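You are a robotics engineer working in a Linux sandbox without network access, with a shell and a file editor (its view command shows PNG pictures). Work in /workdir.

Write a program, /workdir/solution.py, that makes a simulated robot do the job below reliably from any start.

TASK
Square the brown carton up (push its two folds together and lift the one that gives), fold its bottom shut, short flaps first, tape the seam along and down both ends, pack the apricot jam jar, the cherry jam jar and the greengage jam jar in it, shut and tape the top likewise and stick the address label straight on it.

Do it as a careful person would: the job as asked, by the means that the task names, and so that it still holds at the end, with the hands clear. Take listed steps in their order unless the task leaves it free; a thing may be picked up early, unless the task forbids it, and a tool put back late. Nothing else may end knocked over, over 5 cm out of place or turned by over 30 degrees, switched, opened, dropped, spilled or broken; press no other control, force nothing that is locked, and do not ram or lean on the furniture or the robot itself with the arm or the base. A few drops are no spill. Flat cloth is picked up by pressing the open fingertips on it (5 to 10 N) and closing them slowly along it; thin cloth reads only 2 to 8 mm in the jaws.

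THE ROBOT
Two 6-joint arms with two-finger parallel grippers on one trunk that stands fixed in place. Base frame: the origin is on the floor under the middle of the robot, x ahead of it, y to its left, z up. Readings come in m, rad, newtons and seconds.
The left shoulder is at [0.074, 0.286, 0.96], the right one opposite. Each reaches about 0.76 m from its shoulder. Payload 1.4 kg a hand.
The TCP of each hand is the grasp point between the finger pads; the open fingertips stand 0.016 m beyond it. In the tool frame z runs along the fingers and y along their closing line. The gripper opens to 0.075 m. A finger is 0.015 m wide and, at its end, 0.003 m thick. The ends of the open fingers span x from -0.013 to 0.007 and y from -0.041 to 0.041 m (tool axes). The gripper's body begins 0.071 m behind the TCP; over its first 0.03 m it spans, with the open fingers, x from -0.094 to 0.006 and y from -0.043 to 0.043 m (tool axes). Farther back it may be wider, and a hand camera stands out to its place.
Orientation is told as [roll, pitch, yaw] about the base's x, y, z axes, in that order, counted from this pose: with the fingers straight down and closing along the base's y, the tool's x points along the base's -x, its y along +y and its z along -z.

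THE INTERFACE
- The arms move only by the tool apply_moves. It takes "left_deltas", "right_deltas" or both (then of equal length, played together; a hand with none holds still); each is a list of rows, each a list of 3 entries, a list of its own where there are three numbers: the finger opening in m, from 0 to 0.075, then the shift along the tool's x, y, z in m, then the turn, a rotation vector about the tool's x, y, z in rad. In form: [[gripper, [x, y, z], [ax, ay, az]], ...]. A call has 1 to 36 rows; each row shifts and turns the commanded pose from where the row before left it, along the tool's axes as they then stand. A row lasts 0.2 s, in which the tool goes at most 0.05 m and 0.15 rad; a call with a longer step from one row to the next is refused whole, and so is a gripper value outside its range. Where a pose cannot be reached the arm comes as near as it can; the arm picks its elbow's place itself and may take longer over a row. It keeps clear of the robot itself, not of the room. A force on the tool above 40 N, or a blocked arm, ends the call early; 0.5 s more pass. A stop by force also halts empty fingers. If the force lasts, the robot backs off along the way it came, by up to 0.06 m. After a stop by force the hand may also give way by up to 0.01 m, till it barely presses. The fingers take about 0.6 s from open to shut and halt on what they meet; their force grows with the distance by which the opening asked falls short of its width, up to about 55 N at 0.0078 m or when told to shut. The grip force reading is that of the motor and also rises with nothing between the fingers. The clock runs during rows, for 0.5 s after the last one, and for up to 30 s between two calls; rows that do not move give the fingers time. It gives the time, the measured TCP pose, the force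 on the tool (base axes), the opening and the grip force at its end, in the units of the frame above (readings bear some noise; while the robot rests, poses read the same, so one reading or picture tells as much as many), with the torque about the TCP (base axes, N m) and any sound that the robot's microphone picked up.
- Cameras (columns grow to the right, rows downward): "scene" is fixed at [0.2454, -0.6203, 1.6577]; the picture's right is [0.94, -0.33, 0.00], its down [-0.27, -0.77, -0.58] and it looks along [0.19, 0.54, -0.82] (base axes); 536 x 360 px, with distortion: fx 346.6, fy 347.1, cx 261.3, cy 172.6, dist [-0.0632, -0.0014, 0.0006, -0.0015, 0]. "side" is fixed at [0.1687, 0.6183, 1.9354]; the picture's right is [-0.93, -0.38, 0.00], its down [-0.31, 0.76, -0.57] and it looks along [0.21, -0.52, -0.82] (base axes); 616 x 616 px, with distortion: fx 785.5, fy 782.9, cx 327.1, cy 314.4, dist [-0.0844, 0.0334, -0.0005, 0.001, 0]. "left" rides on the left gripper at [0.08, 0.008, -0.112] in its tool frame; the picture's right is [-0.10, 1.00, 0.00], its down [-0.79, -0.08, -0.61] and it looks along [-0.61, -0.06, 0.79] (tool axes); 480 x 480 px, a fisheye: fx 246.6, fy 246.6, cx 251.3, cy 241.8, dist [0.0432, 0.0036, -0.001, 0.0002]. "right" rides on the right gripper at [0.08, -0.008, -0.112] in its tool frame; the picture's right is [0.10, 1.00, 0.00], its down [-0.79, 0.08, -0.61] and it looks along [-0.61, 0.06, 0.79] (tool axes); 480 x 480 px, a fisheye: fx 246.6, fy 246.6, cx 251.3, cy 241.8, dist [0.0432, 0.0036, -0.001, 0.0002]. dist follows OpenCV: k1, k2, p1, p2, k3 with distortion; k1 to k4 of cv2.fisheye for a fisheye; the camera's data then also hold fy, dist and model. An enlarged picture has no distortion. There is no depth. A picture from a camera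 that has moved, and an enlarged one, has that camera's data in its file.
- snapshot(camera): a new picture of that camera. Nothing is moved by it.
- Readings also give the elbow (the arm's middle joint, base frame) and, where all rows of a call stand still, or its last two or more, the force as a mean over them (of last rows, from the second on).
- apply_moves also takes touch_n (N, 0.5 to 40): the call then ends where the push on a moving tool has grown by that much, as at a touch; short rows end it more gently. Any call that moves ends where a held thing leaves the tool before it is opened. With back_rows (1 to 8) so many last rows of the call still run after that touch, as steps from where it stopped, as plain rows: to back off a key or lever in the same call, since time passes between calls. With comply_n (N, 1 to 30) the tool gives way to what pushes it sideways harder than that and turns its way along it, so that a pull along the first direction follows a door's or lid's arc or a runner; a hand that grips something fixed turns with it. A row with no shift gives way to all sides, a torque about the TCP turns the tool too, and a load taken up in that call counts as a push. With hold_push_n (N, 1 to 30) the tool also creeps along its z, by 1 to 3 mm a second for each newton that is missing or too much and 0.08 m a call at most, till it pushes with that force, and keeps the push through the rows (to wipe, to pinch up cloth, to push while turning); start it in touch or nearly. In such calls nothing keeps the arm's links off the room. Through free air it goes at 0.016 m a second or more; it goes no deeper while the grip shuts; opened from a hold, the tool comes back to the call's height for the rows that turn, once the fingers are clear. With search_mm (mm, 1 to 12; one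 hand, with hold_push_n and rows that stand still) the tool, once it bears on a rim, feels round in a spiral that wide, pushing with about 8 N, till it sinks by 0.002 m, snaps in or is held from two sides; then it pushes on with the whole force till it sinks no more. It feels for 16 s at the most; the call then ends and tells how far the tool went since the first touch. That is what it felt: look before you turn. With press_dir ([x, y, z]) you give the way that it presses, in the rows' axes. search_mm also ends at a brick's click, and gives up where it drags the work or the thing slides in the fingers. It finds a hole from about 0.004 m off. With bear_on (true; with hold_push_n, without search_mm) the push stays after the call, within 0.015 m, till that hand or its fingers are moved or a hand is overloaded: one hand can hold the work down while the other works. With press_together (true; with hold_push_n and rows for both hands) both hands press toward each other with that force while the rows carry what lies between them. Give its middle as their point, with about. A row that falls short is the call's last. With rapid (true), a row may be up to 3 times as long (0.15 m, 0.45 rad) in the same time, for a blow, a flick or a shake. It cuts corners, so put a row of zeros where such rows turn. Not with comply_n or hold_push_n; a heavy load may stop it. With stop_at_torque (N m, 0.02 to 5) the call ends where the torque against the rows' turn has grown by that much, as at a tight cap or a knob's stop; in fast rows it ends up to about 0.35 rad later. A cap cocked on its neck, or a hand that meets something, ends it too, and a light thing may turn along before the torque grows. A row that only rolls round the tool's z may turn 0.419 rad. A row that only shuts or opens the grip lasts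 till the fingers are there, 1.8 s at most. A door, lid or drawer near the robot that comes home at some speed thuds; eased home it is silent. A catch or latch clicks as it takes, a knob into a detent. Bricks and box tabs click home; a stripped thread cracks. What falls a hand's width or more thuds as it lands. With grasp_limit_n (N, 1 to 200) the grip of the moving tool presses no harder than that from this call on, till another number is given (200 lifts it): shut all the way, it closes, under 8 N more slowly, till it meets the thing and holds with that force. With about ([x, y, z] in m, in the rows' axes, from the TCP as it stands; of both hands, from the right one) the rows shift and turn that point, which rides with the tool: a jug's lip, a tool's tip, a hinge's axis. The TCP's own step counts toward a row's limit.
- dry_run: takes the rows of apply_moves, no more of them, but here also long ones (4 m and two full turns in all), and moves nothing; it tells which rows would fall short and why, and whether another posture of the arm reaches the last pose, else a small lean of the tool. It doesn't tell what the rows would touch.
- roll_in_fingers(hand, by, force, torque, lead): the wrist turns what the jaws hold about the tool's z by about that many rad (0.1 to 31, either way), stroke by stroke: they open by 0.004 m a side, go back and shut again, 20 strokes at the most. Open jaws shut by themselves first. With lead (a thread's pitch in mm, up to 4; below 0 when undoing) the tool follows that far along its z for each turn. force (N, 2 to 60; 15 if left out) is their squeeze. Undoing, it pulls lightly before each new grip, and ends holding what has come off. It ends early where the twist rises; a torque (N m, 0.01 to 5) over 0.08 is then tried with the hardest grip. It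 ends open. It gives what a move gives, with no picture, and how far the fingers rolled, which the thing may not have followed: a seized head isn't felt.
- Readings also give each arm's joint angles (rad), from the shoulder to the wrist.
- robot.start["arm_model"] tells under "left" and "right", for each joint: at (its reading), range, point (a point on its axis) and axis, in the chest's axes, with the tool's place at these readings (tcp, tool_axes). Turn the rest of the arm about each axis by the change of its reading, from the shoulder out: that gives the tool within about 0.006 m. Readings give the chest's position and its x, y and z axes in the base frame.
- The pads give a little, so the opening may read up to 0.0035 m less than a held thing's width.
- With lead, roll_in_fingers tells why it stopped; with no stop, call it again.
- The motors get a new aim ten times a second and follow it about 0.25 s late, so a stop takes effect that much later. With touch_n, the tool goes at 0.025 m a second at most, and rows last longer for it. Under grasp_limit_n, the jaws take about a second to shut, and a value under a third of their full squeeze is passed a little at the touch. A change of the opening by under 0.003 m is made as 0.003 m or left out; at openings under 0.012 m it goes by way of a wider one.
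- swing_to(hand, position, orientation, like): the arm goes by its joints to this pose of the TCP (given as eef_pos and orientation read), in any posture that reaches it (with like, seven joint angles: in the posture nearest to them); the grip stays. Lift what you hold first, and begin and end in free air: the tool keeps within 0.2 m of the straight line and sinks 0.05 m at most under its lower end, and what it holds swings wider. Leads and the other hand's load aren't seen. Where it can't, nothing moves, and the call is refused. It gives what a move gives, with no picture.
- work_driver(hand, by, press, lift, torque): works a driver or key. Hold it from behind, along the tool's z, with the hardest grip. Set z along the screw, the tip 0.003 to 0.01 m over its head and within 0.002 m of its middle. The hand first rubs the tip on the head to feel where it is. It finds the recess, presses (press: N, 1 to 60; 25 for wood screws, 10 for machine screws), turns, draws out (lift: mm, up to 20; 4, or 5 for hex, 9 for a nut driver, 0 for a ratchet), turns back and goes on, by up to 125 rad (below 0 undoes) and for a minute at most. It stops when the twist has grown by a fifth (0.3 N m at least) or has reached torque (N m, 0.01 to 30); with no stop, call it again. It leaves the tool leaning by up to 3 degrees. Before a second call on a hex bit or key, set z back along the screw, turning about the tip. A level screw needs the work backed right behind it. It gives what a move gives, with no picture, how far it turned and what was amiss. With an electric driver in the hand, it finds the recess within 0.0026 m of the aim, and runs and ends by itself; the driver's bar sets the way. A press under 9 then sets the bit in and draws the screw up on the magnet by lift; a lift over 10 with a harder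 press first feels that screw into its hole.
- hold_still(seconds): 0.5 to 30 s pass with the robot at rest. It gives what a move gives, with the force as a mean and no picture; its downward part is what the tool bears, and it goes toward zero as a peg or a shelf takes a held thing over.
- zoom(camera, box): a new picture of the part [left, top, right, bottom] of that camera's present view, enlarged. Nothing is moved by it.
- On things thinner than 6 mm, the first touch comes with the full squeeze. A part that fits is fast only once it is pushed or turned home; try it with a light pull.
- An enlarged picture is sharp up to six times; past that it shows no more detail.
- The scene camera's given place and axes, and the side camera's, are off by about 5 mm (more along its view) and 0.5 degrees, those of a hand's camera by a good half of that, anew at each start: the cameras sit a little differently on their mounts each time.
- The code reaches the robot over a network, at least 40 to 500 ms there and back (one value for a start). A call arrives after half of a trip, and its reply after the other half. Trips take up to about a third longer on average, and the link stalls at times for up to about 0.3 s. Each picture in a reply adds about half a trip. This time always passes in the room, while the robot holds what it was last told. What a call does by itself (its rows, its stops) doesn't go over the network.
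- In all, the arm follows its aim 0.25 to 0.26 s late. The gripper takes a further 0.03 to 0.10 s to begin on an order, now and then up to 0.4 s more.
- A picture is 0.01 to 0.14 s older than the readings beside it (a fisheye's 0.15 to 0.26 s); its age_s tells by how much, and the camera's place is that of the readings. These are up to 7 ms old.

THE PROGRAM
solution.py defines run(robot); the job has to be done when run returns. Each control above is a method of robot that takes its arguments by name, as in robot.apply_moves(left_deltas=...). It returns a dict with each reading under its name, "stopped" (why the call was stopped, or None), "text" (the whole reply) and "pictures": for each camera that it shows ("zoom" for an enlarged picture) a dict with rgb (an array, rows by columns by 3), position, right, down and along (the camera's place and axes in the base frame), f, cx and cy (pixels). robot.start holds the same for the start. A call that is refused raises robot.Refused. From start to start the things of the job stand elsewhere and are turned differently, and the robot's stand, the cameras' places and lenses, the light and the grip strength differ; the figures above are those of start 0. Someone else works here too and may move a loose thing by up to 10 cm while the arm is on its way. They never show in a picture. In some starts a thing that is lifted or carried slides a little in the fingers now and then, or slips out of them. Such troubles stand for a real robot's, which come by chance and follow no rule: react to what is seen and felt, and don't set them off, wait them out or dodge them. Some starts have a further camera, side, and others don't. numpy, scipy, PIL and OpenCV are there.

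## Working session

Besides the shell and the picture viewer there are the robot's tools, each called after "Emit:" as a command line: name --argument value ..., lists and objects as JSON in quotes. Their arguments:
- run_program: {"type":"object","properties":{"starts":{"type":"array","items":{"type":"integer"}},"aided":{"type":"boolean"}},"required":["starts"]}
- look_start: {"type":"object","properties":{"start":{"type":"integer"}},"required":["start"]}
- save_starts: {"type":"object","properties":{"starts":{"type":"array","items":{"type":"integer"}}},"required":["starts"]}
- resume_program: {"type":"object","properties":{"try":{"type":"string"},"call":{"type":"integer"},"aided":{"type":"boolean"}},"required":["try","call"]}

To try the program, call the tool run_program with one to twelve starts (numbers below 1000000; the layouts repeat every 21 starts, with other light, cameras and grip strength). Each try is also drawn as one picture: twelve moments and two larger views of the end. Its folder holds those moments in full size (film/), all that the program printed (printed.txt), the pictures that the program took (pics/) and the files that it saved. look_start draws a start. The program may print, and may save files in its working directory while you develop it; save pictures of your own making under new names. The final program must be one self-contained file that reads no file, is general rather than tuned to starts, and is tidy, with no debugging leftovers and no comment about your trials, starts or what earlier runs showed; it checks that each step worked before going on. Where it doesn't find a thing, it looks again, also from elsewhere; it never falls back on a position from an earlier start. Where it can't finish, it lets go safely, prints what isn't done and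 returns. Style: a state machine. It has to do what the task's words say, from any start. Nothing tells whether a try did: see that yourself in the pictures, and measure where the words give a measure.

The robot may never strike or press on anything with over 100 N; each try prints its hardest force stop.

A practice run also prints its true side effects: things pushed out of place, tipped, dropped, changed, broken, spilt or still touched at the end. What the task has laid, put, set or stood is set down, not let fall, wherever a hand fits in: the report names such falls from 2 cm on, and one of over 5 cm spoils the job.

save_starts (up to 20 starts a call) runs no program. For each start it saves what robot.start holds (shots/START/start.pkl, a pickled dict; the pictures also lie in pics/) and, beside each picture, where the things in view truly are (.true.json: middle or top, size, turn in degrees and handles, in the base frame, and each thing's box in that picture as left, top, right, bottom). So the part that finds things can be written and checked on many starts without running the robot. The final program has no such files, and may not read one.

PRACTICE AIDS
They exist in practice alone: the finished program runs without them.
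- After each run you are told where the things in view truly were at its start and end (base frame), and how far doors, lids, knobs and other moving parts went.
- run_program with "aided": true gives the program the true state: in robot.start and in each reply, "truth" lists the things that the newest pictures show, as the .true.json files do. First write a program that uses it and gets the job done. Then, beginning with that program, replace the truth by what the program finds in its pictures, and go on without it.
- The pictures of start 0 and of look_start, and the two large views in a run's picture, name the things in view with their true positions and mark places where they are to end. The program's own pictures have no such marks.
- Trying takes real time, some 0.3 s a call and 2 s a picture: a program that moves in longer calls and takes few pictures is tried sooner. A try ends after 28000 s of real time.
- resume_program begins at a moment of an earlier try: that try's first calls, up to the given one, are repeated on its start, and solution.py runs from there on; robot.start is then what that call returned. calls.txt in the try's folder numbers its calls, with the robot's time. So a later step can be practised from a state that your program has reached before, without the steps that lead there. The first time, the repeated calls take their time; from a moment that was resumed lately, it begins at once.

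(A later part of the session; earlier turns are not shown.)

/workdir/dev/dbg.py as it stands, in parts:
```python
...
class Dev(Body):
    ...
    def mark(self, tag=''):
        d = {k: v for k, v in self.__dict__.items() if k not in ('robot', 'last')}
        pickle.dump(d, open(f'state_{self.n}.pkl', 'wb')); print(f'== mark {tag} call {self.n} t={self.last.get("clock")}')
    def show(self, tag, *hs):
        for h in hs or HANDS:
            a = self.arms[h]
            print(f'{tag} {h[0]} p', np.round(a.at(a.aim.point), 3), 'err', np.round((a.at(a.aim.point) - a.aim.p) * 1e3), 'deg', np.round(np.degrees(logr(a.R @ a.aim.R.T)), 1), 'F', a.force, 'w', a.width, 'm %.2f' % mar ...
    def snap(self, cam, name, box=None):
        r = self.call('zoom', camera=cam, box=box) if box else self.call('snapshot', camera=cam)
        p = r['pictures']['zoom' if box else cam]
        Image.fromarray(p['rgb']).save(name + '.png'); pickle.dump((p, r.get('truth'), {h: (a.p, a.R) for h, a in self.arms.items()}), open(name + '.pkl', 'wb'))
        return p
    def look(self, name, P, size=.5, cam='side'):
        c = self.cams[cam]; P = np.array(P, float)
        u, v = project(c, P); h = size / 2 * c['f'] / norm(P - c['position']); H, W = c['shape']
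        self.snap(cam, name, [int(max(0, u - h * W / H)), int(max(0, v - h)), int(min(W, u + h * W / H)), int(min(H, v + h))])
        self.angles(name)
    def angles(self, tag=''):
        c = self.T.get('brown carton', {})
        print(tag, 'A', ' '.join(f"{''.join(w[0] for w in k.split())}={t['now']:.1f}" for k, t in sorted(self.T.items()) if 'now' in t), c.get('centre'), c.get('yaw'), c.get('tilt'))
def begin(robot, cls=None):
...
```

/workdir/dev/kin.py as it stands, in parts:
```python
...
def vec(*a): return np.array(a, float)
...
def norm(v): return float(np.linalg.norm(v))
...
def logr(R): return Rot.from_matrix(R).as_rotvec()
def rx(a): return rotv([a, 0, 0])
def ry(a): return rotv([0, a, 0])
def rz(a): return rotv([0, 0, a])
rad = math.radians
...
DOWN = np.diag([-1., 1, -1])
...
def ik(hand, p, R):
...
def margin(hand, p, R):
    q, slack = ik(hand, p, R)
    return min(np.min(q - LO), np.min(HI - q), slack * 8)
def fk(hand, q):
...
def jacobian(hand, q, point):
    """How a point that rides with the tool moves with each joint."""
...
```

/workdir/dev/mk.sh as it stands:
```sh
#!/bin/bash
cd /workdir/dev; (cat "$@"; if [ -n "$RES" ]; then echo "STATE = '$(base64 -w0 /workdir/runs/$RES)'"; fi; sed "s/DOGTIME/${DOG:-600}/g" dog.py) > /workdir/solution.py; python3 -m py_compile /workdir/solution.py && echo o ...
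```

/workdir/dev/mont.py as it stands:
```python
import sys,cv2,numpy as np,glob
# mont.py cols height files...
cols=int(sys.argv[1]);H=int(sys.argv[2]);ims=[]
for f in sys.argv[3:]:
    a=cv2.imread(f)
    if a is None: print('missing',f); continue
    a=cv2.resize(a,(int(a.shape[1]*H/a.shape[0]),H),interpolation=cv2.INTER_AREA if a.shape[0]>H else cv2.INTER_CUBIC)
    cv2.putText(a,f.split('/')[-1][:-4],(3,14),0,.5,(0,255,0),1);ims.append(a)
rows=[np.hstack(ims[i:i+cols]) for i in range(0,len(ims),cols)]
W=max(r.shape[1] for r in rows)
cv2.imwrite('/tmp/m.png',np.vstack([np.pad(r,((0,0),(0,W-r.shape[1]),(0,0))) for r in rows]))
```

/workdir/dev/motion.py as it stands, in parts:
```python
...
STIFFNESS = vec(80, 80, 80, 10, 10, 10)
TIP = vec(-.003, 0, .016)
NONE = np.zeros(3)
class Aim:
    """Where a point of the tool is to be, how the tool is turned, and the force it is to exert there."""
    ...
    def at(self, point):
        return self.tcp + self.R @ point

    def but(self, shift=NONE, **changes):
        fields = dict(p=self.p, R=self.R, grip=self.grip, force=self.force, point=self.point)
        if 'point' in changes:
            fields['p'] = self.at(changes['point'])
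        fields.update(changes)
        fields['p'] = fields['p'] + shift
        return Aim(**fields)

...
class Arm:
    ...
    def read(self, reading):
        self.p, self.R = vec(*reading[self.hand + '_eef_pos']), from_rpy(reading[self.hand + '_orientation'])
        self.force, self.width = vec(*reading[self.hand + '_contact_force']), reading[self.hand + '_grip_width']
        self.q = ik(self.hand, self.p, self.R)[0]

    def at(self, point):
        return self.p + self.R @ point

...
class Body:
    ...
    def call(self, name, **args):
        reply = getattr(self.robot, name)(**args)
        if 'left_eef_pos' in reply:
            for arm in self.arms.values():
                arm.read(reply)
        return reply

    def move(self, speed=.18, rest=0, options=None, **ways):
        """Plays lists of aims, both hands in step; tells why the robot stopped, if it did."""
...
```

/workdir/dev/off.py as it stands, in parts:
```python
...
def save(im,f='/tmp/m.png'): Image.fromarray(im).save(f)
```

Emit:
run_program --starts '[0]' --aided true

```text
start 0: the program ran to its end; ended at 26 s after 14 calls; force stops 0; side effects: parcel left is still touched; picture: runs/021_start0/film.png
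truly, at the start (base frame, m): brown carton middle [0.526, 0.044, 0.742], turned -85.0 degrees; apricot jam jar middle [0.411, -0.336, 0.782], turned -78.0 degrees; brown carton inside top [0.484, 0.04, 0.819], turned -85.0 degrees; cherry jam jar middle [0.433, -0.443, 0.782], turned -78.0 degrees; greengage jam jar middle [0.505, -0.372, 0.782], turned -78.0 degrees; address label middle [0.41, 0.26, 0.815], turned -100.0 degrees; brown carton left bottom flap middle [0.441, 0.066, 0.749], turned to 0.0 degrees (shut 90.0, open 0.0); brown carton front bottom flap middle [0.44, 0.036, 0.742], turned to 0.0 degrees (shut 90.0, open 0.0); label feeder middle [0.436, 0.255, 0.777], turned -100.0 degrees; jam board middle [0.461, -0.381, 0.746], turned -78.0 degrees; brown carton back bottom flap middle [0.454, -0.113, 0.751], turned to 0.0 degrees (shut 90.0, open 0.0); brown carton left wall middle [0.523, 0.074, 0.749], turned to 2.0 degrees (shut 90.0, open 0.0); brown carton right bottom flap middle [0.46, -0.143, 0.744], turned to -0.0 degrees (shut 90.0, open 0.0); brown carton back wall middle [0.54, -0.106, 0.751], turned to 178.0 degrees (shut 90.0, open 0.0); brown carton left top flap middle [0.605, 0.081, 0.749], turned to 0.0 degrees (shut 90.0, open 0.0); brown carton front top flap middle [0.612, 0.052, 0.742], turned to 0.0 degrees (shut 90.0, open 0.0)
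truly, at the end (base frame, m): brown carton middle [0.516, 0.042, 0.742], turned -83.0 degrees; apricot jam jar middle [0.411, -0.336, 0.782], turned -78.0 degrees; brown carton inside top [0.474, 0.037, 0.818], turned -83.0 degrees; cherry jam jar middle [0.433, -0.443, 0.782], turned -78.0 degrees; greengage jam jar middle [0.505, -0.372, 0.782], turned -78.0 degrees; address label middle [0.41, 0.26, 0.815], turned -100.0 degrees; brown carton left wall middle [0.512, 0.072, 0.748], turned to 2.0 degrees (shut 90.0, open 0.0); brown carton front bottom flap middle [0.43, 0.031, 0.742], turned to 0.1 degrees (shut 90.0, open 0.0); brown carton left bottom flap middle [0.43, 0.061, 0.748], turned to 0.0 degrees (shut 90.0, open 0.0); brown carton front top flap middle [0.602, 0.053, 0.742], turned to 0.0 degrees (shut 90.0, open 0.0); brown carton back bottom flap middle [0.449, -0.118, 0.751], turned to 0.0 degrees (shut 90.0, open 0.0); brown carton left top flap middle [0.594, 0.082, 0.748], turned to 0.0 degrees (shut 90.0, open 0.0); brown carton right bottom flap middle [0.457, -0.147, 0.744], turned to -0.0 degrees (shut 90.0, open 0.0); brown carton back wall middle [0.535, -0.107, 0.751], turned to 178.0 degrees (shut 90.0, open 0.0); brown carton back top flap middle [0.62, -0.096, 0.75], turned to 0.5 degrees (shut 90.0, open 0.0); label feeder middle [0.436, 0.255, 0.777], turned -100.0 degrees
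truly, parts that move: brown carton left bottom flap turns from 90 (shut) to 0 (open) degrees: 0 at the start, 0 to 0 on the way, 0 at the end; brown carton front bottom flap turns from 90 (shut) to 0 (open) degrees: 0 at the start, 0 to 0.1 on the way, 0.1 at the end; brown carton back bottom flap turns from 90 (shut) to 0 (open) degrees: 0 at the start, 0 to 0 on the way, 0 at the end; brown carton left wall turns from 90 (shut) to 0 (open) degrees: 2 at the start, 2 to 2 on the way, 2 at the end; brown carton right bottom flap turns from 90 (shut) to 0 (open) degrees: -0 at the start, -0 to -0 on the way, -0 at the end; brown carton back wall turns from 90 (shut) to 0 (open) degrees: 178 at the start, 178 to 178 on the way, 178 at the end; brown carton left top flap turns from 90 (shut) to 0 (open) degrees: 0 at the start, 0 to 0 on the way, 0 at the end; brown carton front top flap turns from 90 (shut) to 0 (open) degrees: 0 at the start, 0 to 0.1 on the way, 0 at the end
.0 btf=0.5 bw=178.0 fbf=0.1 ftf=0.1 lbf=0.0 ltf=0.0 lw=2.0 rbf=-0.0 [0.518, 0.042, 0.742] -83.0 0
== mark  call 4 t=None
up 5 l p [0.508 0.019 0.752] err [-0.  2.  2.] deg [ 0.1 -0.2 -0.4] F [ 3.6  0.6 14.5] w 0.0 m 0.52
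up 5 r p [ 0.414 -0.081  0.754] err [10.  6. 12.] deg [ 1.1 -2.7 -0.2] F [-0.7 -0.2 -1.7] w 0.0 m 0.67
 A bbf=0.0 btf=0.5 bw=178.0 fbf=0.1 ftf=0.1 lbf=0.0 ltf=0.0 lw=2.0 rbf=-0.0 [0.517, 0.042, 0.742] -83.0 0
up 15 l p [0.507 0.019 0.751] err [-1.  2.  1.] deg [ 0.2 -0.2 -0.2] F [ 6.6  1.1 15.1] w 0.0 m 0.52
up 15 r p [ 0.428 -0.075  0.787] err [23. 12. 32.] deg [ 4.  -6.5 -1.1] F [ 0.3  0.5 -1.4] w 0.0 m 0.67
 A bbf=0.0 btf=0.5 bw=178.0 fbf=0.1 ftf=0.1 lbf=0.0 ltf=0.0 lw=2.0 rbf=-0.0 [0.517, 0.042, 0.742] -83.0 0
[7] stopped in row 4 (left hand): the arm was blocked (hand on something outside); the commanded pose is now the measured one []
up 30 l p [0.507 0.026 0.768] err [0. 0. 0.] deg [0. 0. 0.] F [-0.7 -0.3  5.4] w 0.0 m 0.53
up 30 r p [ 0.428 -0.077  0.818] err [0. 0. 0.] deg [0. 0. 0.] F [0.3 0.4 0.3] w 0.0 m 0.72
 A bbf=0.0 btf=0.5 bw=178.0 fbf=0.1 ftf=0.1 lbf=0.0 ltf=0.0 lw=2.0 rbf=-0.0 [0.517, 0.042, 0.742] -83.0 0
[8] stopped in row 8 (left hand): the arm was blocked (hand on something outside); the commanded pose is now the measured one []
up 45 l p [0.505 0.025 0.768] err [0. 0. 0.] deg [0. 0. 0.] F [-1.7  2.3  6.1] w 0.0 m 0.51
up 45 r p [ 0.434 -0.08   0.826] err [0. 0. 0.] deg [0. 0. 0.] F [0.2 0.1 0.4] w 0.0 m 0.74
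 A bbf=0.0 btf=0.5 bw=178.0 fbf=0.1 ftf=0.1 lbf=0.0 ltf=0.0 lw=2.0 rbf=-0.0 [0.516, 0.042, 0.742] -83.0 0
[9] stopped in row 8 (left hand): the arm was blocked (hand on something outside); the commanded pose is now the measured one ['left hand out of reach, approached as far as the arm can: row 7 (row 7: the arm would meet the other arm; short by 0.003 m and 0.017 rad)']
up 60 l p [0.505 0.025 0.768] err [0. 0. 0.] deg [0. 0. 0.] F [-1.3  0.4  5.5] w 0.0 m 0.52
up 60 r p [ 0.447 -0.08   0.829] err [0. 0. 0.] deg [0. 0. 0.] F [-0.6  0.2  0.8] w 0.0 m 0.78
 A bbf=0.0 btf=0.5 bw=178.0 fbf=0.1 ftf=0.1 lbf=0.0 ltf=0.0 lw=2.0 rbf=-0.0 [0.516, 0.042, 0.742] -83.0 0
a2 A bbf=0.0 btf=0.5 bw=178.0 fbf=0.1 ftf=0.1 lbf=0.0 ltf=0.0 lw=2.0 [0.516, 0.042, 0.742] -83.0 0
== mark  call 11 t=None
free A bbf=0.0 btf=0.5 bw=178.0 fbf=0.1 ftf=0.1 lbf=0.0 ltf=0.0 lw=2.0 [0.516, 0.042, 0.742] -83.0 0
later A bbf=0.0 btf=0.5 bw=178.0 fbf=0.1 ftf=0.0 lbf=0.0 ltf=0.0 lw=2.0 [0.516, 0.042, 0.742] -83.0 0
== mark  call 14 t=None
wall 52 s
```

```bash
cd /workdir; head -5 runs/021_start0/printed.txt | cut -c1-200; python3 - <<'E'
from PIL import Image
im=Image.open('runs/021_start0/a0.png').crop((170,130,370,330)).resize((700,700),Image.LANCZOS); im.save('/tmp/a.png')
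E
python3 dev/mont.py 2 520 /tmp/a.png runs/021_start0/a2.png
cd dev; python3 - <<'E'
exec(open('kin.py').read()+open('motion.py').read())
np.set_printoptions(precision=3,suppress=True)
def dev(hand,p,R,f):
    a=Aim(p,R,0,f,TIP); q=ik(hand,a.tcp,R)[0]; dq=jacobian(hand,q,a.p).T@a.force/STIFFNESS
    p2,R2,_=fk(hand,q+dq); print(f,'dq',dq,'dp %.3f'%norm(p2-a.tcp),'dR %.2f'%norm(logr(R.T@R2)))
Q=rz(rad(5))
RL=Q@rx(-.35)@ry(-.2)@rz(-1.2)@DOWN
print('021 ok'); dev('left',vec(.508,.019,.752),RL,vec(-3.9,0,-14))
print('021 blocked'); dev('left',vec(.508,.019,.752),RL,vec(-6.5,0,-14))
RL=Q@rx(-.1)@ry(-.2)@DOWN
print('014 ok/blocked'); dev('left',vec(.515,.15,.742),RL,vec(1.5,-18,-3)); dev('left',vec(.515,.15,.742),RL,vec(1.8,-21,-3))
RL=Q@rx(.1)@ry(-.2)@DOWN
print('009 ok/blocked'); dev('left',vec(.515,.15,.742),RL,vec(1.1,-13,0)); dev('left',vec(.515,.15,.742),RL,vec(1.4,-16,0))
E
```

```text
down l p [0.523 0.023 0.752] err [-5.  3.  2.] deg [ 0.5  1.4 -0.1] F [-0.8  0.6 15.2] w 0.0 m 0.39
down r p [ 0.4   -0.09   0.735] err [-2. -3. -2.] deg [-1.6  0.3 -0.2] F [-3.8 -1.6  4.9] w 0.0 m 0.67
in l p [0.508 0.019 0.753] err [-4.  1.  3.] deg [ 0.  -0.1 -0.6] F [ 5.8 -0.1 10.2] w 0.0 m 0.49
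in r p [ 0.403 -0.088  0.736] err [ 1. -0. -0.] deg [-0.5 -0.4 -0.3] F [-1.6 -0.9  1.6] w 0.0 m 0.67
 A bbf=0.0 btf=0.5 bw=178.0 fbf=0.1 ftf=0.1 lbf=0.0 ltf=0.0 lw=2.0 rbf=-0.0 [0.518, 0.042, 0.742] -83.0 0
021 ok
[ -3.9   0.  -14. ] dq [ 0.014  0.098  0.066  0.169 -0.027  0.017] dp 0.108 dR 0.34
021 blocked
[ -6.5   0.  -14. ] dq [ 0.023  0.103  0.076  0.225 -0.052  0.026] dp 0.126 dR 0.41
014 ok/blocked
[  1.5 -18.   -3. ] dq [ 0.1   -0.    -0.021 -0.16  -0.3    0.072] dp 0.110 dR 0.37
[  1.8 -21.   -3. ] dq [ 0.116 -0.003 -0.026 -0.189 -0.351  0.085] dp 0.129 dR 0.44
009 ok/blocked
[  1.1 -13.    0. ] dq [ 0.072 -0.015 -0.024 -0.143 -0.218  0.053] dp 0.089 dR 0.30
[  1.4 -16.    0. ] dq [ 0.088 -0.019 -0.03  -0.177 -0.268  0.066] dp 0.110 dR 0.37
```

View /tmp/m.png

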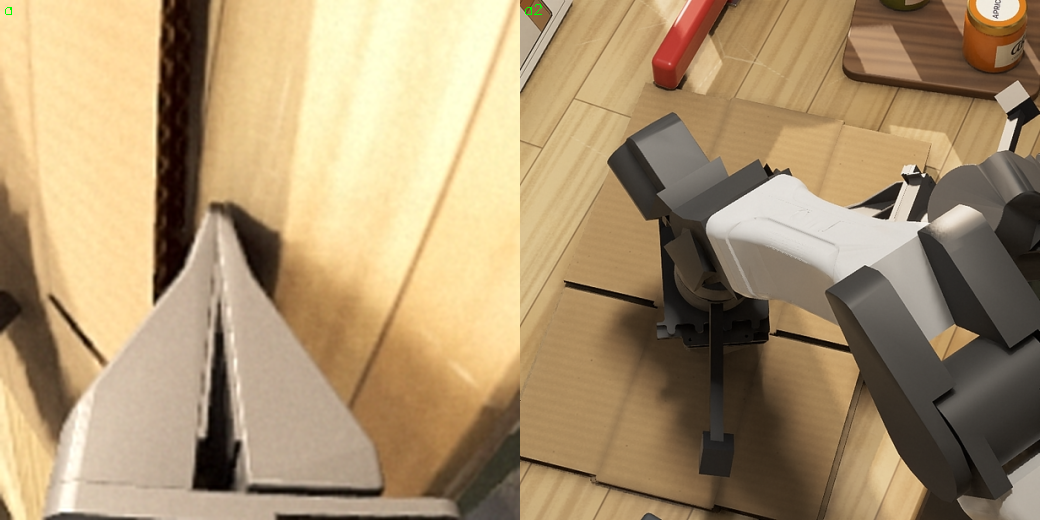

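```bash
cd /workdir/dev
cat > /tmp/a.py <<'E'
exec(open('kin.py').read()+open('motion.py').read())
import json,glob
np.set_printoptions(precision=3,suppress=True)
def dev(hand,p,R,f):
    a=Aim(p,R,0,f,TIP); q=ik(hand,a.tcp,R)[0]; dq=jacobian(hand,q,a.p).T@a.force/STIFFNESS
    p2,R2,_=fk(hand,q+dq); return norm(p2-a.tcp), margin(hand,a.tcp,R)
for s in range(20):
    T={}
    for f in glob.glob(f'../shots/{s}/pics/*.true.json'):
        for t in json.load(open(f))['things']: T[t['name']]=t
    g=lambda n:(np.round(T[n]['centre'][:2],2).tolist(),T[n]['yaw']) if n in T else None
    print(s,g('brown carton'),g('label feeder'),g('jam board'),g('red tape gun'), len(glob.glob(f'../shots/{s}/pics/*.true.json')))
for r in (.3,.35,.4,.45,.5,.55):
    print(r,[ '%.3f/%.2f'%dev('right',vec(.06+r,-.3,.75),ry(-t)@DOWN,vec(0,0,-10)) for t in (0,.15,.3,.5,.9)])
E
timeout 100 python3 /tmp/a.py
```

```text
0 ([0.53, 0.04], -85.0) ([0.44, 0.26], -100.0) ([0.46, -0.38], -78.0) None 4
1 ([0.5, 0.13], -94.0) ([0.44, 0.34], -121.0) ([0.44, -0.26], 177.0) None 4
2 ([0.51, 0.14], -65.0) ([0.45, 0.37], -92.0) ([0.49, -0.28], -88.0) None 4
3 ([0.45, 0.08], -90.0) ([0.37, 0.28], -113.0) ([0.39, -0.35], -89.0) None 4
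4 ([0.5, 0.12], -90.0) ([0.45, 0.35], -90.0) ([0.47, -0.29], -80.0) None 4
5 None ([0.4, 0.4], -95.0) ([0.46, -0.26], -136.0) None 4
6 ([0.54, 0.08], -91.0) ([0.43, 0.27], -93.0) ([0.44, -0.35], -87.0) None 4
7 ([0.41, 0.11], -77.0) None ([0.4, -0.35], -87.0) None 4
8 ([0.46, 0.19], -99.0) None ([0.36, -0.28], 95.0) None 4
9 ([0.49, 0.08], -99.0) ([0.46, 0.3], -93.0) ([0.46, -0.37], 40.0) None 4
10 None ([0.49, 0.36], -121.0) ([0.5, -0.3], -80.0) None 4
11 ([0.42, 0.06], -86.0) ([0.4, 0.28], -97.0) ([0.4, -0.35], -112.0) None 4
12 None ([0.41, 0.29], -104.0) ([0.46, -0.36], 51.0) None 4
13 None ([0.43, 0.26], -105.0) ([0.46, -0.42], -172.0) ([0.67, -0.34], -90.0) 4
14 ([0.44, 0.05], -88.0) ([0.41, 0.28], -76.0) ([0.4, -0.41], -79.0) ([0.62, -0.34], -90.0) 4
15 ([0.49, 0.16], -94.0) ([0.35, 0.38], -91.0) ([0.39, -0.3], -87.0) ([0.62, -0.24], -90.0) 4
16 ([0.46, 0.06], -97.0) ([0.44, 0.29], -73.0) ([0.44, -0.38], 99.0) None 4
17 ([0.48, 0.15], -79.0) ([0.41, 0.4], -88.0) ([0.42, -0.31], -92.0) None 4
18 None ([0.42, 0.26], -66.0) ([0.44, -0.38], -91.0) None 4
19 ([0.49, 0.06], -90.0) ([0.36, 0.24], -97.0) ([0.38, -0.43], -94.0) None 4
0.3 ['0.014/0.98', '0.020/0.85', '0.030/0.67', '0.044/0.45', '0.063/0.08']
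0.35 ['0.019/0.86', '0.024/1.09', '0.034/0.90', '0.048/0.66', '0.069/0.28']
0.4 ['0.025/0.72', '0.029/0.97', '0.038/1.14', '0.053/0.89', '0.075/0.49']
0.45 ['0.031/0.34', '0.035/0.65', '0.044/0.96', '0.058/1.13', '0.082/0.70']
0.5 ['0.040/-0.05', '0.041/0.25', '0.049/0.56', '0.063/0.98', '0.089/0.93']
0.55 ['0.092/-0.45', '0.061/-0.15', '0.055/0.17', '0.069/0.58', '0.096/1.08']
```

```bash
cd /workdir/dev; cat > e1.py <<'E'
def run(robot):
    b = begin(robot); T = b.T
    def geo():
        T = b.T; c = vec(*T['brown carton']['centre']); yaw = rad(T['brown carton']['yaw']); c[2] = .74
        e = vec(math.cos(yaw), math.sin(yaw), 0); Q = rz(yaw + math.pi/2)
        return c - e*.105, e, -Q @ X, Q
    A, e, n, Q = geo()
    P = lambda s, d, z: A + e*s + n*d + Z*z
    RR = Q @ ry(-.15) @ rz(math.pi/2) @ DOWN
    RL = lambda t: Q @ ry(-t) @ rz(-math.pi/2) @ DOWN
    z0 = 0
    L = lambda d, z, t=.95, f=NONE, s=.225, g=0: Aim(P(s, d, z + z0), RL(t), g, f, TIP)
    R = lambda z, f=NONE: Aim(P(.26, .02, z), RR, 0, f, TIP)
    b.move(right=[R(.12), R(.03)], left=[L(.14, .15), L(.14, .02)])
    b.move(right=R(.01, -Z*7), left=L(.14, -.003, f=-Z*2), speed=.05); b.show('down')
    z0 = b.left.at(TIP)[2] - .74
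    b.move(left=L(.138, .003), speed=.04); b.show('hover', 'left')
    b.move(left=L(.116, .002), right=R(.01, -Z*10), speed=.04); b.show('in', 'left'); b.angles()
    b.move(left=L(.12, .002, f=-n*4), right=R(.01, -Z*12 + n*2), speed=.04); b.show('in'); b.angles()
    b.snap('left', 'a0'); b.mark()
    d0 = (b.left.at(TIP) - A) @ n
    for a in (5, 12, 20, 30, 45, 60):
        u = n*math.cos(rad(a)) + Z*math.sin(rad(a)); v = Z*math.cos(rad(a)) - n*math.sin(rad(a))
        f = -u*4 + v*min(7, a*.4)
        s = b.move(left=L(d0 - .076*(1 - math.cos(rad(a))), .076*math.sin(rad(a)), f=f), right=R(.01, -Z*15 - n*(f @ n)*.7), speed=.04); b.show(f'up {a}'); b.angles()
        if s or b.T['back bottom flap']['now'] > -1: break
    b.snap('left', 'a1'); b.look('a2', P(.2, .05, .03), .4)
    b.mark()
    b.move(left=L(.16, .05), right=R(.01, -Z*8), speed=.05); b.angles('free')
    b.call('hold_still', seconds=3); b.angles('later')
    b.snap('left', 'a3'); b.mark()
E
DOG=200 ./mk.sh kin.py motion.py dbg.py e1.py; timeout 60 python3 mock.py 0 | tail -8
```

```text
ok
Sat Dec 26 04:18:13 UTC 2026
== mark  call 6 t=9.9
== mark  call 9 t=11.2
== mark  call 12 t=13.3
wall 1 s
sim time 13.3
```

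Emit:
run_program --starts '[0]' --aided true

```text
start 0: the program ran to its end; ended at 19 s after 12 calls; force stops 0; side effects: parcel back is still touched; picture: runs/022_start0/film.png
truly, at the start (base frame, m): brown carton middle [0.526, 0.044, 0.742], turned -85.0 degrees; apricot jam jar middle [0.411, -0.336, 0.782], turned -78.0 degrees; brown carton inside top [0.484, 0.04, 0.819], turned -85.0 degrees; cherry jam jar middle [0.433, -0.443, 0.782], turned -78.0 degrees; greengage jam jar middle [0.505, -0.372, 0.782], turned -78.0 degrees; address label middle [0.41, 0.26, 0.815], turned -100.0 degrees; brown carton left bottom flap middle [0.441, 0.066, 0.749], turned to 0.0 degrees (shut 90.0, open 0.0); brown carton front bottom flap middle [0.44, 0.036, 0.742], turned to 0.0 degrees (shut 90.0, open 0.0); label feeder middle [0.436, 0.255, 0.777], turned -100.0 degrees; jam board middle [0.461, -0.381, 0.746], turned -78.0 degrees; brown carton back bottom flap middle [0.454, -0.113, 0.751], turned to 0.0 degrees (shut 90.0, open 0.0); brown carton left wall middle [0.523, 0.074, 0.749], turned to 2.0 degrees (shut 90.0, open 0.0); brown carton right bottom flap middle [0.46, -0.143, 0.744], turned to -0.0 degrees (shut 90.0, open 0.0); brown carton back wall middle [0.54, -0.106, 0.751], turned to 178.0 degrees (shut 90.0, open 0.0); brown carton left top flap middle [0.605, 0.081, 0.749], turned to 0.0 degrees (shut 90.0, open 0.0); brown carton front top flap middle [0.612, 0.052, 0.742], turned to 0.0 degrees (shut 90.0, open 0.0)
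truly, at the end (base frame, m): brown carton middle [0.527, 0.044, 0.745], turned -85.0 degrees; apricot jam jar middle [0.411, -0.336, 0.782], turned -78.0 degrees; brown carton inside top [0.485, 0.037, 0.822], turned -85.0 degrees; cherry jam jar middle [0.433, -0.443, 0.782], turned -78.0 degrees; greengage jam jar middle [0.505, -0.372, 0.782], turned -78.0 degrees; address label middle [0.41, 0.26, 0.815], turned -100.0 degrees; brown carton back wall middle [0.541, -0.106, 0.749], turned to 178.0 degrees (shut 90.0, open 0.0); brown carton back bottom flap middle [0.455, -0.114, 0.75], turned to -0.7 degrees (shut 90.0, open 0.0); brown carton right bottom flap middle [0.461, -0.143, 0.742], turned to 0.1 degrees (shut 90.0, open 0.0); brown carton back top flap middle [0.627, -0.098, 0.749], turned to 0.2 degrees (shut 90.0, open 0.0); brown carton front bottom flap middle [0.441, 0.036, 0.745], turned to 0.0 degrees (shut 90.0, open 0.0); brown carton left bottom flap middle [0.442, 0.066, 0.753], turned to -0.0 degrees (shut 90.0, open 0.0); brown carton left wall middle [0.524, 0.073, 0.753], turned to 2.0 degrees (shut 90.0, open 0.0); brown carton front top flap middle [0.613, 0.051, 0.745], turned to -0.0 degrees (shut 90.0, open 0.0); brown carton left top flap middle [0.606, 0.081, 0.753], turned to 0.0 degrees (shut 90.0, open 0.0); jam board middle [0.461, -0.381, 0.746], turned -78.0 degrees
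truly, parts that move: brown carton left bottom flap turns from 90 (shut) to 0 (open) degrees: 0 at the start, 0 to 0 on the way, -0 at the end; brown carton front bottom flap turns from 90 (shut) to 0 (open) degrees: 0 at the start, 0 to 0 on the way, 0 at the end; brown carton back bottom flap turns from 90 (shut) to 0 (open) degrees: 0 at the start, -0.7 to 0 on the way, -0.7 at the end; brown carton left wall turns from 90 (shut) to 0 (open) degrees: 2 at the start, 2 to 2 on the way, 2 at the end; brown carton right bottom flap turns from 90 (shut) to 0 (open) degrees: -0 at the start, -0 to 0.1 on the way, 0.1 at the end; brown carton back wall turns from 90 (shut) to 0 (open) degrees: 178 at the start, 178 to 178 on the way, 178 at the end; brown carton left top flap turns from 90 (shut) to 0 (open) degrees: 0 at the start, 0 to 0 on the way, 0 at the end; brown carton front top flap turns from 90 (shut) to 0 (open) degrees: 0 at the start, 0 to 0 on the way, -0 at the end
down l p [ 0.396 -0.09   0.745] err [-1. -2.  8.] deg [ 0.1 -1.  -0.1] F [-2.2  2.5  4.5] w 0.0 m 0.65
down r p [ 0.515 -0.113  0.747] err [-4. -1. -3.] deg [-1.1  0.9  0.4] F [-1.   0.  12.2] w 0.0 m 0.48
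hover l p [ 0.397 -0.085  0.747] err [-2.  3. -1.] deg [ 0.6 -0.8  0. ] F [-0.5 -2.2 -0.6] w 0.0 m 0.66
in l p [ 0.417 -0.087  0.748] err [-4. -1.  0.] deg [-0.1  0.4 -0.2] F [-2.3  2.7  0.9] w 0.0 m 0.62
 A bbf=-0.0 btf=0.2 bw=178.0 fbf=0.0 ftf=-0.0 lbf=-0.0 ltf=0.0 lw=2.0 rbf=0.0 [0.527, 0.044, 0.745] -85.0 2
in l p [ 0.417 -0.086  0.748] err [ 1. -0.  1.] deg [-0.1  0.3 -0.1] F [ 0.  -1.7 -1. ] w 0.0 m 0.63
in r p [ 0.515 -0.114  0.747] err [-5. -2. -3.] deg [-1.3  0.7  0.4] F [ 2.3  1.6 17.1] w 0.0 m 0.48
 A bbf=-0.0 btf=0.2 bw=178.0 fbf=0.0 ftf=-0.0 lbf=-0.0 ltf=0.0 lw=2.0 rbf=0.1 [0.527, 0.044, 0.745] -85.0 2
== mark  call 6 t=None
up 5 l p [ 0.418 -0.086  0.75 ] err [ 0. -0. -2.] deg [-0.2  0.2 -0.1] F [-1.1 -2.7 -2. ] w 0.0 m 0.63
up 5 r p [ 0.513 -0.115  0.745] err [-7. -2. -5.] deg [-1.4  1.1  0.4] F [ 1.3 -0.1 17.8] w 0.0 m 0.48
 A bbf=-0.1 btf=0.2 bw=178.0 fbf=0.0 ftf=-0.0 lbf=-0.0 ltf=0.0 lw=2.0 rbf=0.1 [0.527, 0.044, 0.745] -85.0 2
a2 A bbf=-0.2 btf=0.2 bw=178.0 fbf=0.0 ftf=-0.0 lbf=-0.0 ltf=0.0 lw=2.0 rbf=0.1 [0.527, 0.044, 0.745] -85.0 2
== mark  call 9 t=None
free A bbf=-0.7 btf=0.2 bw=178.0 fbf=0.0 ftf=-0.0 lbf=-0.0 ltf=0.0 lw=2.0 rbf=0.1 [0.527, 0.044, 0.745] -85.0 2
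later A bbf=-0.7 btf=0.2 bw=178.0 fbf=0.0 ftf=-0.0 lbf=-0.0 ltf=0.0 lw=2.0 rbf=0.1 [0.527, 0.044, 0.745] -85.0 2
== mark  call 12 t=None
wall 48 s
```

```bash
cd /workdir; d=$(ls -d runs/* | tail -1); head -12 $d/printed.txt | cut -c1-150
```

```text
down l p [ 0.396 -0.09   0.745] err [-1. -2.  8.] deg [ 0.1 -1.  -0.1] F [-2.2  2.5  4.5] w 0.0 m 0.65
down r p [ 0.515 -0.113  0.747] err [-4. -1. -3.] deg [-1.1  0.9  0.4] F [-1.   0.  12.2] w 0.0 m 0.48
hover l p [ 0.397 -0.085  0.747] err [-2.  3. -1.] deg [ 0.6 -0.8  0. ] F [-0.5 -2.2 -0.6] w 0.0 m 0.66
in l p [ 0.417 -0.087  0.748] err [-4. -1.  0.] deg [-0.1  0.4 -0.2] F [-2.3  2.7  0.9] w 0.0 m 0.62
 A bbf=-0.0 btf=0.2 bw=178.0 fbf=0.0 ftf=-0.0 lbf=-0.0 ltf=0.0 lw=2.0 rbf=0.0 [0.527, 0.044, 0.745] -85.0 2
in l p [ 0.417 -0.086  0.748] err [ 1. -0.  1.] deg [-0.1  0.3 -0.1] F [ 0.  -1.7 -1. ] w 0.0 m 0.63
in r p [ 0.515 -0.114  0.747] err [-5. -2. -3.] deg [-1.3  0.7  0.4] F [ 2.3  1.6 17.1] w 0.0 m 0.48
 A bbf=-0.0 btf=0.2 bw=178.0 fbf=0.0 ftf=-0.0 lbf=-0.0 ltf=0.0 lw=2.0 rbf=0.1 [0.527, 0.044, 0.745] -85.0 2
== mark  call 6 t=None
up 5 l p [ 0.418 -0.086  0.75 ] err [ 0. -0. -2.] deg [-0.2  0.2 -0.1] F [-1.1 -2.7 -2. ] w 0.0 m 0.63
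up 5 r p [ 0.513 -0.115  0.745] err [-7. -2. -5.] deg [-1.4  1.1  0.4] F [ 1.3 -0.1 17.8] w 0.0 m 0.48
 A bbf=-0.1 btf=0.2 bw=178.0 fbf=0.0 ftf=-0.0 lbf=-0.0 ltf=0.0 lw=2.0 rbf=0.1 [0.527, 0.044, 0.745] -85.0 2
```

```bash
cd /workdir/dev; python3 - <<'E'
s=open('e1.py').read()
i=s.index("    b.move(right=[R(.12)"); j=s.index("    d0 = ")
s=s[:i]+"    z0 = .005\n"+s[j:]
s=s.replace("if s or b.T['back bottom flap']['now'] > -1: break","if s or a > 15 and b.T['back bottom flap']['now'] > -3: break").replace("b.show(f'up {a}')","b.show(f'up {a}', 'left')").replace("-Z*15","-Z*12")
open('e1.py','w').write(s)
E
RES=022_start0/state_6.pkl DOG=200 ./mk.sh kin.py motion.py dbg.py e1.py; timeout 60 python3 mock.py 0 | tail -3
```

```text
ok
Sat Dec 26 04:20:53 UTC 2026
== mark  call 14 t=5.4
wall 0 s
sim time 5.4
```

Emit:
resume_program --try "022_start0" --call 6 --aided true

```text
start 0: the program ran to its end; ended at 22 s after 9 calls; force stops 0; side effects: parcel back is still touched; picture: runs/023_start0/film.png
truly, at the start (base frame, m): brown carton middle [0.526, 0.044, 0.742], turned -85.0 degrees; apricot jam jar middle [0.411, -0.336, 0.782], turned -78.0 degrees; brown carton inside top [0.484, 0.04, 0.819], turned -85.0 degrees; cherry jam jar middle [0.433, -0.443, 0.782], turned -78.0 degrees; greengage jam jar middle [0.505, -0.372, 0.782], turned -78.0 degrees; address label middle [0.41, 0.26, 0.815], turned -100.0 degrees; brown carton left bottom flap middle [0.441, 0.066, 0.749], turned to 0.0 degrees (shut 90.0, open 0.0); brown carton front bottom flap middle [0.44, 0.036, 0.742], turned to 0.0 degrees (shut 90.0, open 0.0); label feeder middle [0.436, 0.255, 0.777], turned -100.0 degrees; jam board middle [0.461, -0.381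, 0.746], turned -78.0 degrees; brown carton back bottom flap middle [0.454, -0.113, 0.751], turned to 0.0 degrees (shut 90.0, open 0.0); brown carton left wall middle [0.523, 0.074, 0.749], turned to 2.0 degrees (shut 90.0, open 0.0); brown carton right bottom flap middle [0.46, -0.143, 0.744], turned to -0.0 degrees (shut 90.0, open 0.0); brown carton back wall middle [0.54, -0.106, 0.751], turned to 178.0 degrees (shut 90.0, open 0.0); brown carton left top flap middle [0.605, 0.081, 0.749], turned to 0.0 degrees (shut 90.0, open 0.0); brown carton front top flap middle [0.612, 0.052, 0.742], turned to 0.0 degrees (shut 90.0, open 0.0)
truly, at the end (base frame, m): brown carton middle [0.529, 0.044, 0.745], turned -85.0 degrees; apricot jam jar middle [0.411, -0.336, 0.782], turned -78.0 degrees; brown carton inside top [0.487, 0.038, 0.822], turned -85.0 degrees; cherry jam jar middle [0.433, -0.443, 0.782], turned -78.0 degrees; greengage jam jar middle [0.505, -0.372, 0.782], turned -78.0 degrees; address label middle [0.41, 0.26, 0.815], turned -100.0 degrees; brown carton back wall middle [0.541, -0.106, 0.749], turned to 178.0 degrees (shut 90.0, open 0.0); brown carton back bottom flap middle [0.455, -0.113, 0.749], turned to -0.3 degrees (shut 90.0, open 0.0); brown carton right bottom flap middle [0.462, -0.142, 0.742], turned to 0.1 degrees (shut 90.0, open 0.0); brown carton back top flap middle [0.627, -0.098, 0.749], turned to -0.2 degrees (shut 90.0, open 0.0); brown carton front bottom flap middle [0.443, 0.037, 0.745], turned to 0.0 degrees (shut 90.0, open 0.0); brown carton left bottom flap middle [0.444, 0.067, 0.753], turned to 0.0 degrees (shut 90.0, open 0.0); brown carton left wall middle [0.526, 0.074, 0.753], turned to 2.0 degrees (shut 90.0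, open 0.0); brown carton front top flap middle [0.615, 0.051, 0.746], turned to 0.5 degrees (shut 90.0, open 0.0); brown carton left top flap middle [0.608, 0.081, 0.753], turned to -0.1 degrees (shut 90.0, open 0.0); jam board middle [0.461, -0.381, 0.746], turned -78.0 degrees
truly, parts that move: brown carton left bottom flap turns from 90 (shut) to 0 (open) degrees: 0 at the start, 0 to 0 on the way, 0 at the end; brown carton front bottom flap turns from 90 (shut) to 0 (open) degrees: 0 at the start, 0 to 0 on the way, 0 at the end; brown carton back bottom flap turns from 90 (shut) to 0 (open) degrees: 0 at the start, -12.9 to 0 on the way, -0.3 at the end; brown carton left wall turns from 90 (shut) to 0 (open) degrees: 2 at the start, 2 to 2 on the way, 2 at the end; brown carton right bottom flap turns from 90 (shut) to 0 (open) degrees: -0 at the start, -0 to 0.1 on the way, 0.1 at the end; brown carton back wall turns from 90 (shut) to 0 (open) degrees: 178 at the start, 178 to 178 on the way, 178 at the end; brown carton left top flap turns from 90 (shut) to 0 (open) degrees: 0 at the start, -0.1 to 0 on the way, -0.1 at the end; brown carton front top flap turns from 90 (shut) to 0 (open) degrees: 0 at the start, 0 to 0.5 on the way, 0.5 at the end
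up 5 l p [ 0.418 -0.085  0.749] err [ 0.  1. -2.] deg [-0.   0.1 -0. ] F [-1.4 -2.4 -1.9] w 0.0 m 0.63
 A bbf=-0.1 btf=0.2 bw=178.0 fbf=0.0 ftf=-0.0 lbf=-0.0 ltf=0.0 lw=2.0 rbf=0.1 [0.527, 0.044, 0.745] -85.0 2
up 12 l p [ 0.419 -0.085  0.759] err [ 0.  1. -2.] deg [ 0.2 -0.  -0.1] F [-3.3 -1.7 -3. ] w 0.0 m 0.64
 A bbf=-6.7 btf=0.2 bw=178.0 fbf=0.0 ftf=-0.0 lbf=-0.0 ltf=0.0 lw=2.0 rbf=0.1 [0.527, 0.044, 0.745] -85.0 2
up 20 l p [ 0.421 -0.085  0.767] err [-1.  1. -4.] deg [ 0.3 -0.3 -0.1] F [-5.4 -1.8 -4.7] w 0.0 m 0.63
 A bbf=-12.9 btf=0.2 bw=178.0 fbf=0.0 ftf=-0.0 lbf=-0.0 ltf=0.0 lw=2.0 rbf=0.1 [0.527, 0.044, 0.745] -85.0 2
[10] stopped in row 3 (left hand): the arm was blocked (hand on something outside); the commanded pose is now the measured one []
up 30 l p [ 0.406 -0.084  0.775] err [0. 0. 0.] deg [0. 0. 0.] F [ 0.4  0.3 -3. ] w 0.0 m 0.65
 A bbf=-12.0 btf=-0.1 bw=178.0 fbf=0.0 ftf=0.4 lbf=-0.0 ltf=0.0 lw=2.0 rbf=0.1 [0.527, 0.043, 0.746] -85.0 2
a2 A bbf=-11.6 btf=-0.1 bw=178.0 fbf=0.0 ftf=0.4 lbf=-0.0 ltf=0.0 lw=2.0 rbf=0.1 [0.527, 0.043, 0.746] -85.0 2
== mark  call 12 t=None
free A bbf=-0.3 btf=-0.2 bw=178.0 fbf=0.0 ftf=0.5 lbf=-0.0 ltf=-0.1 lw=2.0 rbf=0.1 [0.529, 0.044, 0.745] -85.0 2
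later A bbf=-0.3 btf=-0.2 bw=178.0 fbf=0.0 ftf=0.5 lbf=0.0 ltf=-0.1 lw=2.0 rbf=0.1 [0.529, 0.044, 0.745] -85.0 2
== mark  call 15 t=None
wall 35 s
```

```bash
cd /workdir/dev; python3 - <<'E'
s=open('e1.py').read()
j=s.index("    d0 = ")
s=s[:j]+'''    d0 = (b.left.at(TIP) - A) @ n
    b.move(left=L(d0, .011, 1.1, -n*3 + Z*1.5, .25), speed=.04); b.show('up', 'left'); b.angles()
    b.move(left=L(d0 - .012, .009, 1.1, -n*4 - e*2 + Z, .21), speed=.04); b.show('slide', 'left'); b.angles()
    b.move(left=L(d0 - .022, .008, 1.1, -n*4 - e*2, .18), speed=.04); b.show('slide', 'left'); b.angles()
    b.snap('left', 'a1')
    l = b.left.aim.but(p=b.left.at(TIP), force=-Z*1.5)
    b.move(left=l, right=R(.06), speed=.05); b.show('free', 'left'); b.angles()
    b.mark()
    sg = np.sign(-l.R[2, 1])
    for g in (.015, .03, .05, .075):
        b.move(left=Aim(l.p, l.R, g, l.force, TIP + Y*sg*g/2), right=R(.06 + g), speed=.04, rest=2); b.show(f'g {g}', 'left'); b.angles()
    b.snap('left', 'a2'); b.look('a3', P(.2, .05, .03), .4); b.mark()
'''
open('e1.py','w').write(s)
E
RES=022_start0/state_6.pkl DOG=200 ./mk.sh kin.py motion.py dbg.py e1.py; timeout 60 python3 mock.py 0 | tail -3
```

```text
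ok
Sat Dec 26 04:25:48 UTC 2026
== mark  call 17 t=14.8
wall 0 s
sim time 14.8
```

Emit:
resume_program --try "022_start0" --call 6 --aided true

```text
start 0: the program ran to its end; ended at 26 s after 11 calls; force stops 0; side effects: parcel back bottom is still touched; picture: runs/024_start0/film.png
truly, at the start (base frame, m): brown carton middle [0.526, 0.044, 0.742], turned -85.0 degrees; apricot jam jar middle [0.411, -0.336, 0.782], turned -78.0 degrees; brown carton inside top [0.484, 0.04, 0.819], turned -85.0 degrees; cherry jam jar middle [0.433, -0.443, 0.782], turned -78.0 degrees; greengage jam jar middle [0.505, -0.372, 0.782], turned -78.0 degrees; address label middle [0.41, 0.26, 0.815], turned -100.0 degrees; brown carton left bottom flap middle [0.441, 0.066, 0.749], turned to 0.0 degrees (shut 90.0, open 0.0); brown carton front bottom flap middle [0.44, 0.036, 0.742], turned to 0.0 degrees (shut 90.0, open 0.0); label feeder middle [0.436, 0.255, 0.777], turned -100.0 degrees; jam board middle [0.461, -0.381, 0.746], turned -78.0 degrees; brown carton back bottom flap middle [0.454, -0.113, 0.751], turned to 0.0 degrees (shut 90.0, open 0.0); brown carton left wall middle [0.523, 0.074, 0.749], turned to 2.0 degrees (shut 90.0, open 0.0); brown carton right bottom flap middle [0.46, -0.143, 0.744], turned to -0.0 degrees (shut 90.0, open 0.0); brown carton back wall middle [0.54, -0.106, 0.751], turned to 178.0 degrees (shut 90.0, open 0.0); brown carton left top flap middle [0.605, 0.081, 0.749], turned to 0.0 degrees (shut 90.0, open 0.0); brown carton front top flap middle [0.612, 0.052, 0.742], turned to 0.0 degrees (shut 90.0, open 0.0)
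truly, at the end (base frame, m): brown carton middle [0.598, 0.033, 0.777], turned -99.0 degrees; apricot jam jar middle [0.411, -0.336, 0.782], turned -78.0 degrees; brown carton inside top [0.577, 0.033, 0.862], turned -99.0 degrees; cherry jam jar middle [0.433, -0.443, 0.782], turned -78.0 degrees; greengage jam jar middle [0.505, -0.372, 0.782], turned -78.0 degrees; address label middle [0.41, 0.26, 0.815], turned -100.0 degrees; brown carton back bottom flap middle [0.494, -0.104, 0.804], turned to -2.0 degrees (shut 90.0, open 0.0); brown carton right bottom flap middle [0.492, -0.134, 0.795], turned to 0.1 degrees (shut 90.0, open 0.0); brown carton front bottom flap middle [0.515, 0.045, 0.799], turned to -1.2 degrees (shut 90.0, open 0.0); brown carton back wall middle [0.577, -0.116, 0.78], turned to 178.0 degrees (shut 90.0, open 0.0); brown carton left bottom flap middle [0.525, 0.073, 0.806], turned to 0.0 degrees (shut 90.0, open 0.0); brown carton back top flap middle [0.659, -0.128, 0.758], turned to -0.0 degrees (shut 90.0, open 0.0); brown carton left wall middle [0.604, 0.062, 0.784], turned to 2.0 degrees (shut 90.0, open 0.0); brown carton front top flap middle [0.68, 0.02, 0.755], turned to 0.8 degrees (shut 90.0, open 0.0); brown carton left top flap middle [0.683, 0.05, 0.763], turned to -0.4 degrees (shut 90.0, open 0.0); label feeder middle [0.436, 0.255, 0.777], turned -100.0 degrees
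truly, parts that move: brown carton left bottom flap turns from 90 (shut) to 0 (open) degrees: 0 at the start, 0 to 0 on the way, 0 at the end; brown carton front bottom flap turns from 90 (shut) to 0 (open) degrees: 0 at the start, -1.2 to 0 on the way, -1.2 at the end; brown carton back bottom flap turns from 90 (shut) to 0 (open) degrees: 0 at the start, -5 to 0 on the way, -2 at the end; brown carton left wall turns from 90 (shut) to 0 (open) degrees: 2 at the start, 2 to 2 on the way, 2 at the end; brown carton right bottom flap turns from 90 (shut) to 0 (open) degrees: -0 at the start, -0 to 0.1 on the way, 0.1 at the end; brown carton back wall turns from 90 (shut) to 0 (open) degrees: 178 at the start, 178 to 178 on the way, 178 at the end; brown carton left top flap turns from 90 (shut) to 0 (open) degrees: 0 at the start, -0.4 to 0 on the way, -0.4 at the end; brown carton front top flap turns from 90 (shut) to 0 (open) degrees: 0 at the start, 0 to 0.8 on the way, 0.8 at the end
up l p [ 0.42  -0.097  0.754] err [-0. 14. -2.] deg [2.6 0.7 1.1] F [-4.8  5.3 -0.3] w 0.0 m 0.51
 A bbf=-5.0 btf=0.2 bw=178.0 fbf=0.0 ftf=-0.0 lbf=-0.0 ltf=0.0 lw=2.0 rbf=0.1 [0.526, 0.043, 0.745] -84.0 2
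slide l p [ 0.427 -0.071  0.75 ] err [-1. -1. -4.] deg [-0.1 -0.4  0. ] F [-1.8 -6.8  0.3] w 0.0 m 0.55
 A bbf=-3.9 btf=0.2 bw=178.0 fbf=-0.1 ftf=-0.0 lbf=-0.0 ltf=0.0 lw=2.0 rbf=0.0 [0.535, 0.045, 0.745] -86.0 2
slide l p [ 0.434 -0.043  0.749] err [-1. -4. -4.] deg [-0.   0.1 -0.5] F [-2.2 -5.3 -0.2] w 0.0 m 0.58
 A bbf=-4.5 btf=0.2 bw=178.0 fbf=-0.1 ftf=-0.0 lbf=-0.0 ltf=0.0 lw=2.0 rbf=0.1 [0.552, 0.047, 0.745] -92.0 2
free l p [ 0.435 -0.041  0.748] err [ 1.  2. -2.] deg [ 0.8  0.5 -0. ] F [-1.3  2.9  2.6] w 0.0 m 0.58
 A bbf=-3.4 btf=0.2 bw=178.0 fbf=-0.4 ftf=0.2 lbf=-0.0 ltf=0.0 lw=2.0 [0.568, 0.036, 0.742] -99.0 0
== mark  call 11 t=18.5
g 0.015 l p [ 0.432 -0.045  0.746] err [-2. -2. -3.] deg [ 0.4 -0.3  0. ] F [-1.3 -0.2  0.7] w 0.0148 m 0.58
 A bbf=-1.9 btf=-0.0 bw=178.0 fbf=-1.2 ftf=0.6 lbf=-0.0 ltf=-0.2 lw=2.0 [0.57, 0.033, 0.748] -97.0 3
g 0.03 l p [ 0.434 -0.046  0.746] err [-0. -3. -3.] deg [-0.2 -0.2  0. ] F [ 0.5 -1.9 -0.4] w 0.0296 m 0.59
 A bbf=-1.9 btf=-0.0 bw=178.0 fbf=-1.2 ftf=0.6 lbf=0.0 ltf=-0.2 lw=2.0 [0.579, 0.032, 0.756] -98.0 6
g 0.05 l p [ 0.435 -0.046  0.746] err [ 1. -3. -3.] deg [-0.2  0.2 -0.2] F [ 0.7 -0.8  0.6] w 0.0493 m 0.59
 A bbf=-1.9 btf=-0.0 bw=178.0 fbf=-1.2 ftf=0.7 lbf=0.0 ltf=-0.3 lw=2.0 [0.588, 0.032, 0.765] -98.0 10
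g 0.075 l p [ 0.435 -0.047  0.746] err [ 1. -4. -3.] deg [-0.5 -0.2 -0.1] F [ 0.  -0.9 -0.1] w 0.0748 m 0.60
 A bbf=-2.0 btf=-0.0 bw=178.0 fbf=-1.2 ftf=0.8 lbf=0.0 ltf=-0.4 lw=2.0 [0.598, 0.033, 0.777] -99.0 15
a3 A bbf=-2.0 btf=-0.0 bw=178.0 fbf=-1.2 ftf=0.8 lbf=0.0 ltf=-0.4 lw=2.0 rbf=0.1 [0.598, 0.033, 0.777] -99.0 15
== mark  call 17 t=None
wall 42 s
```

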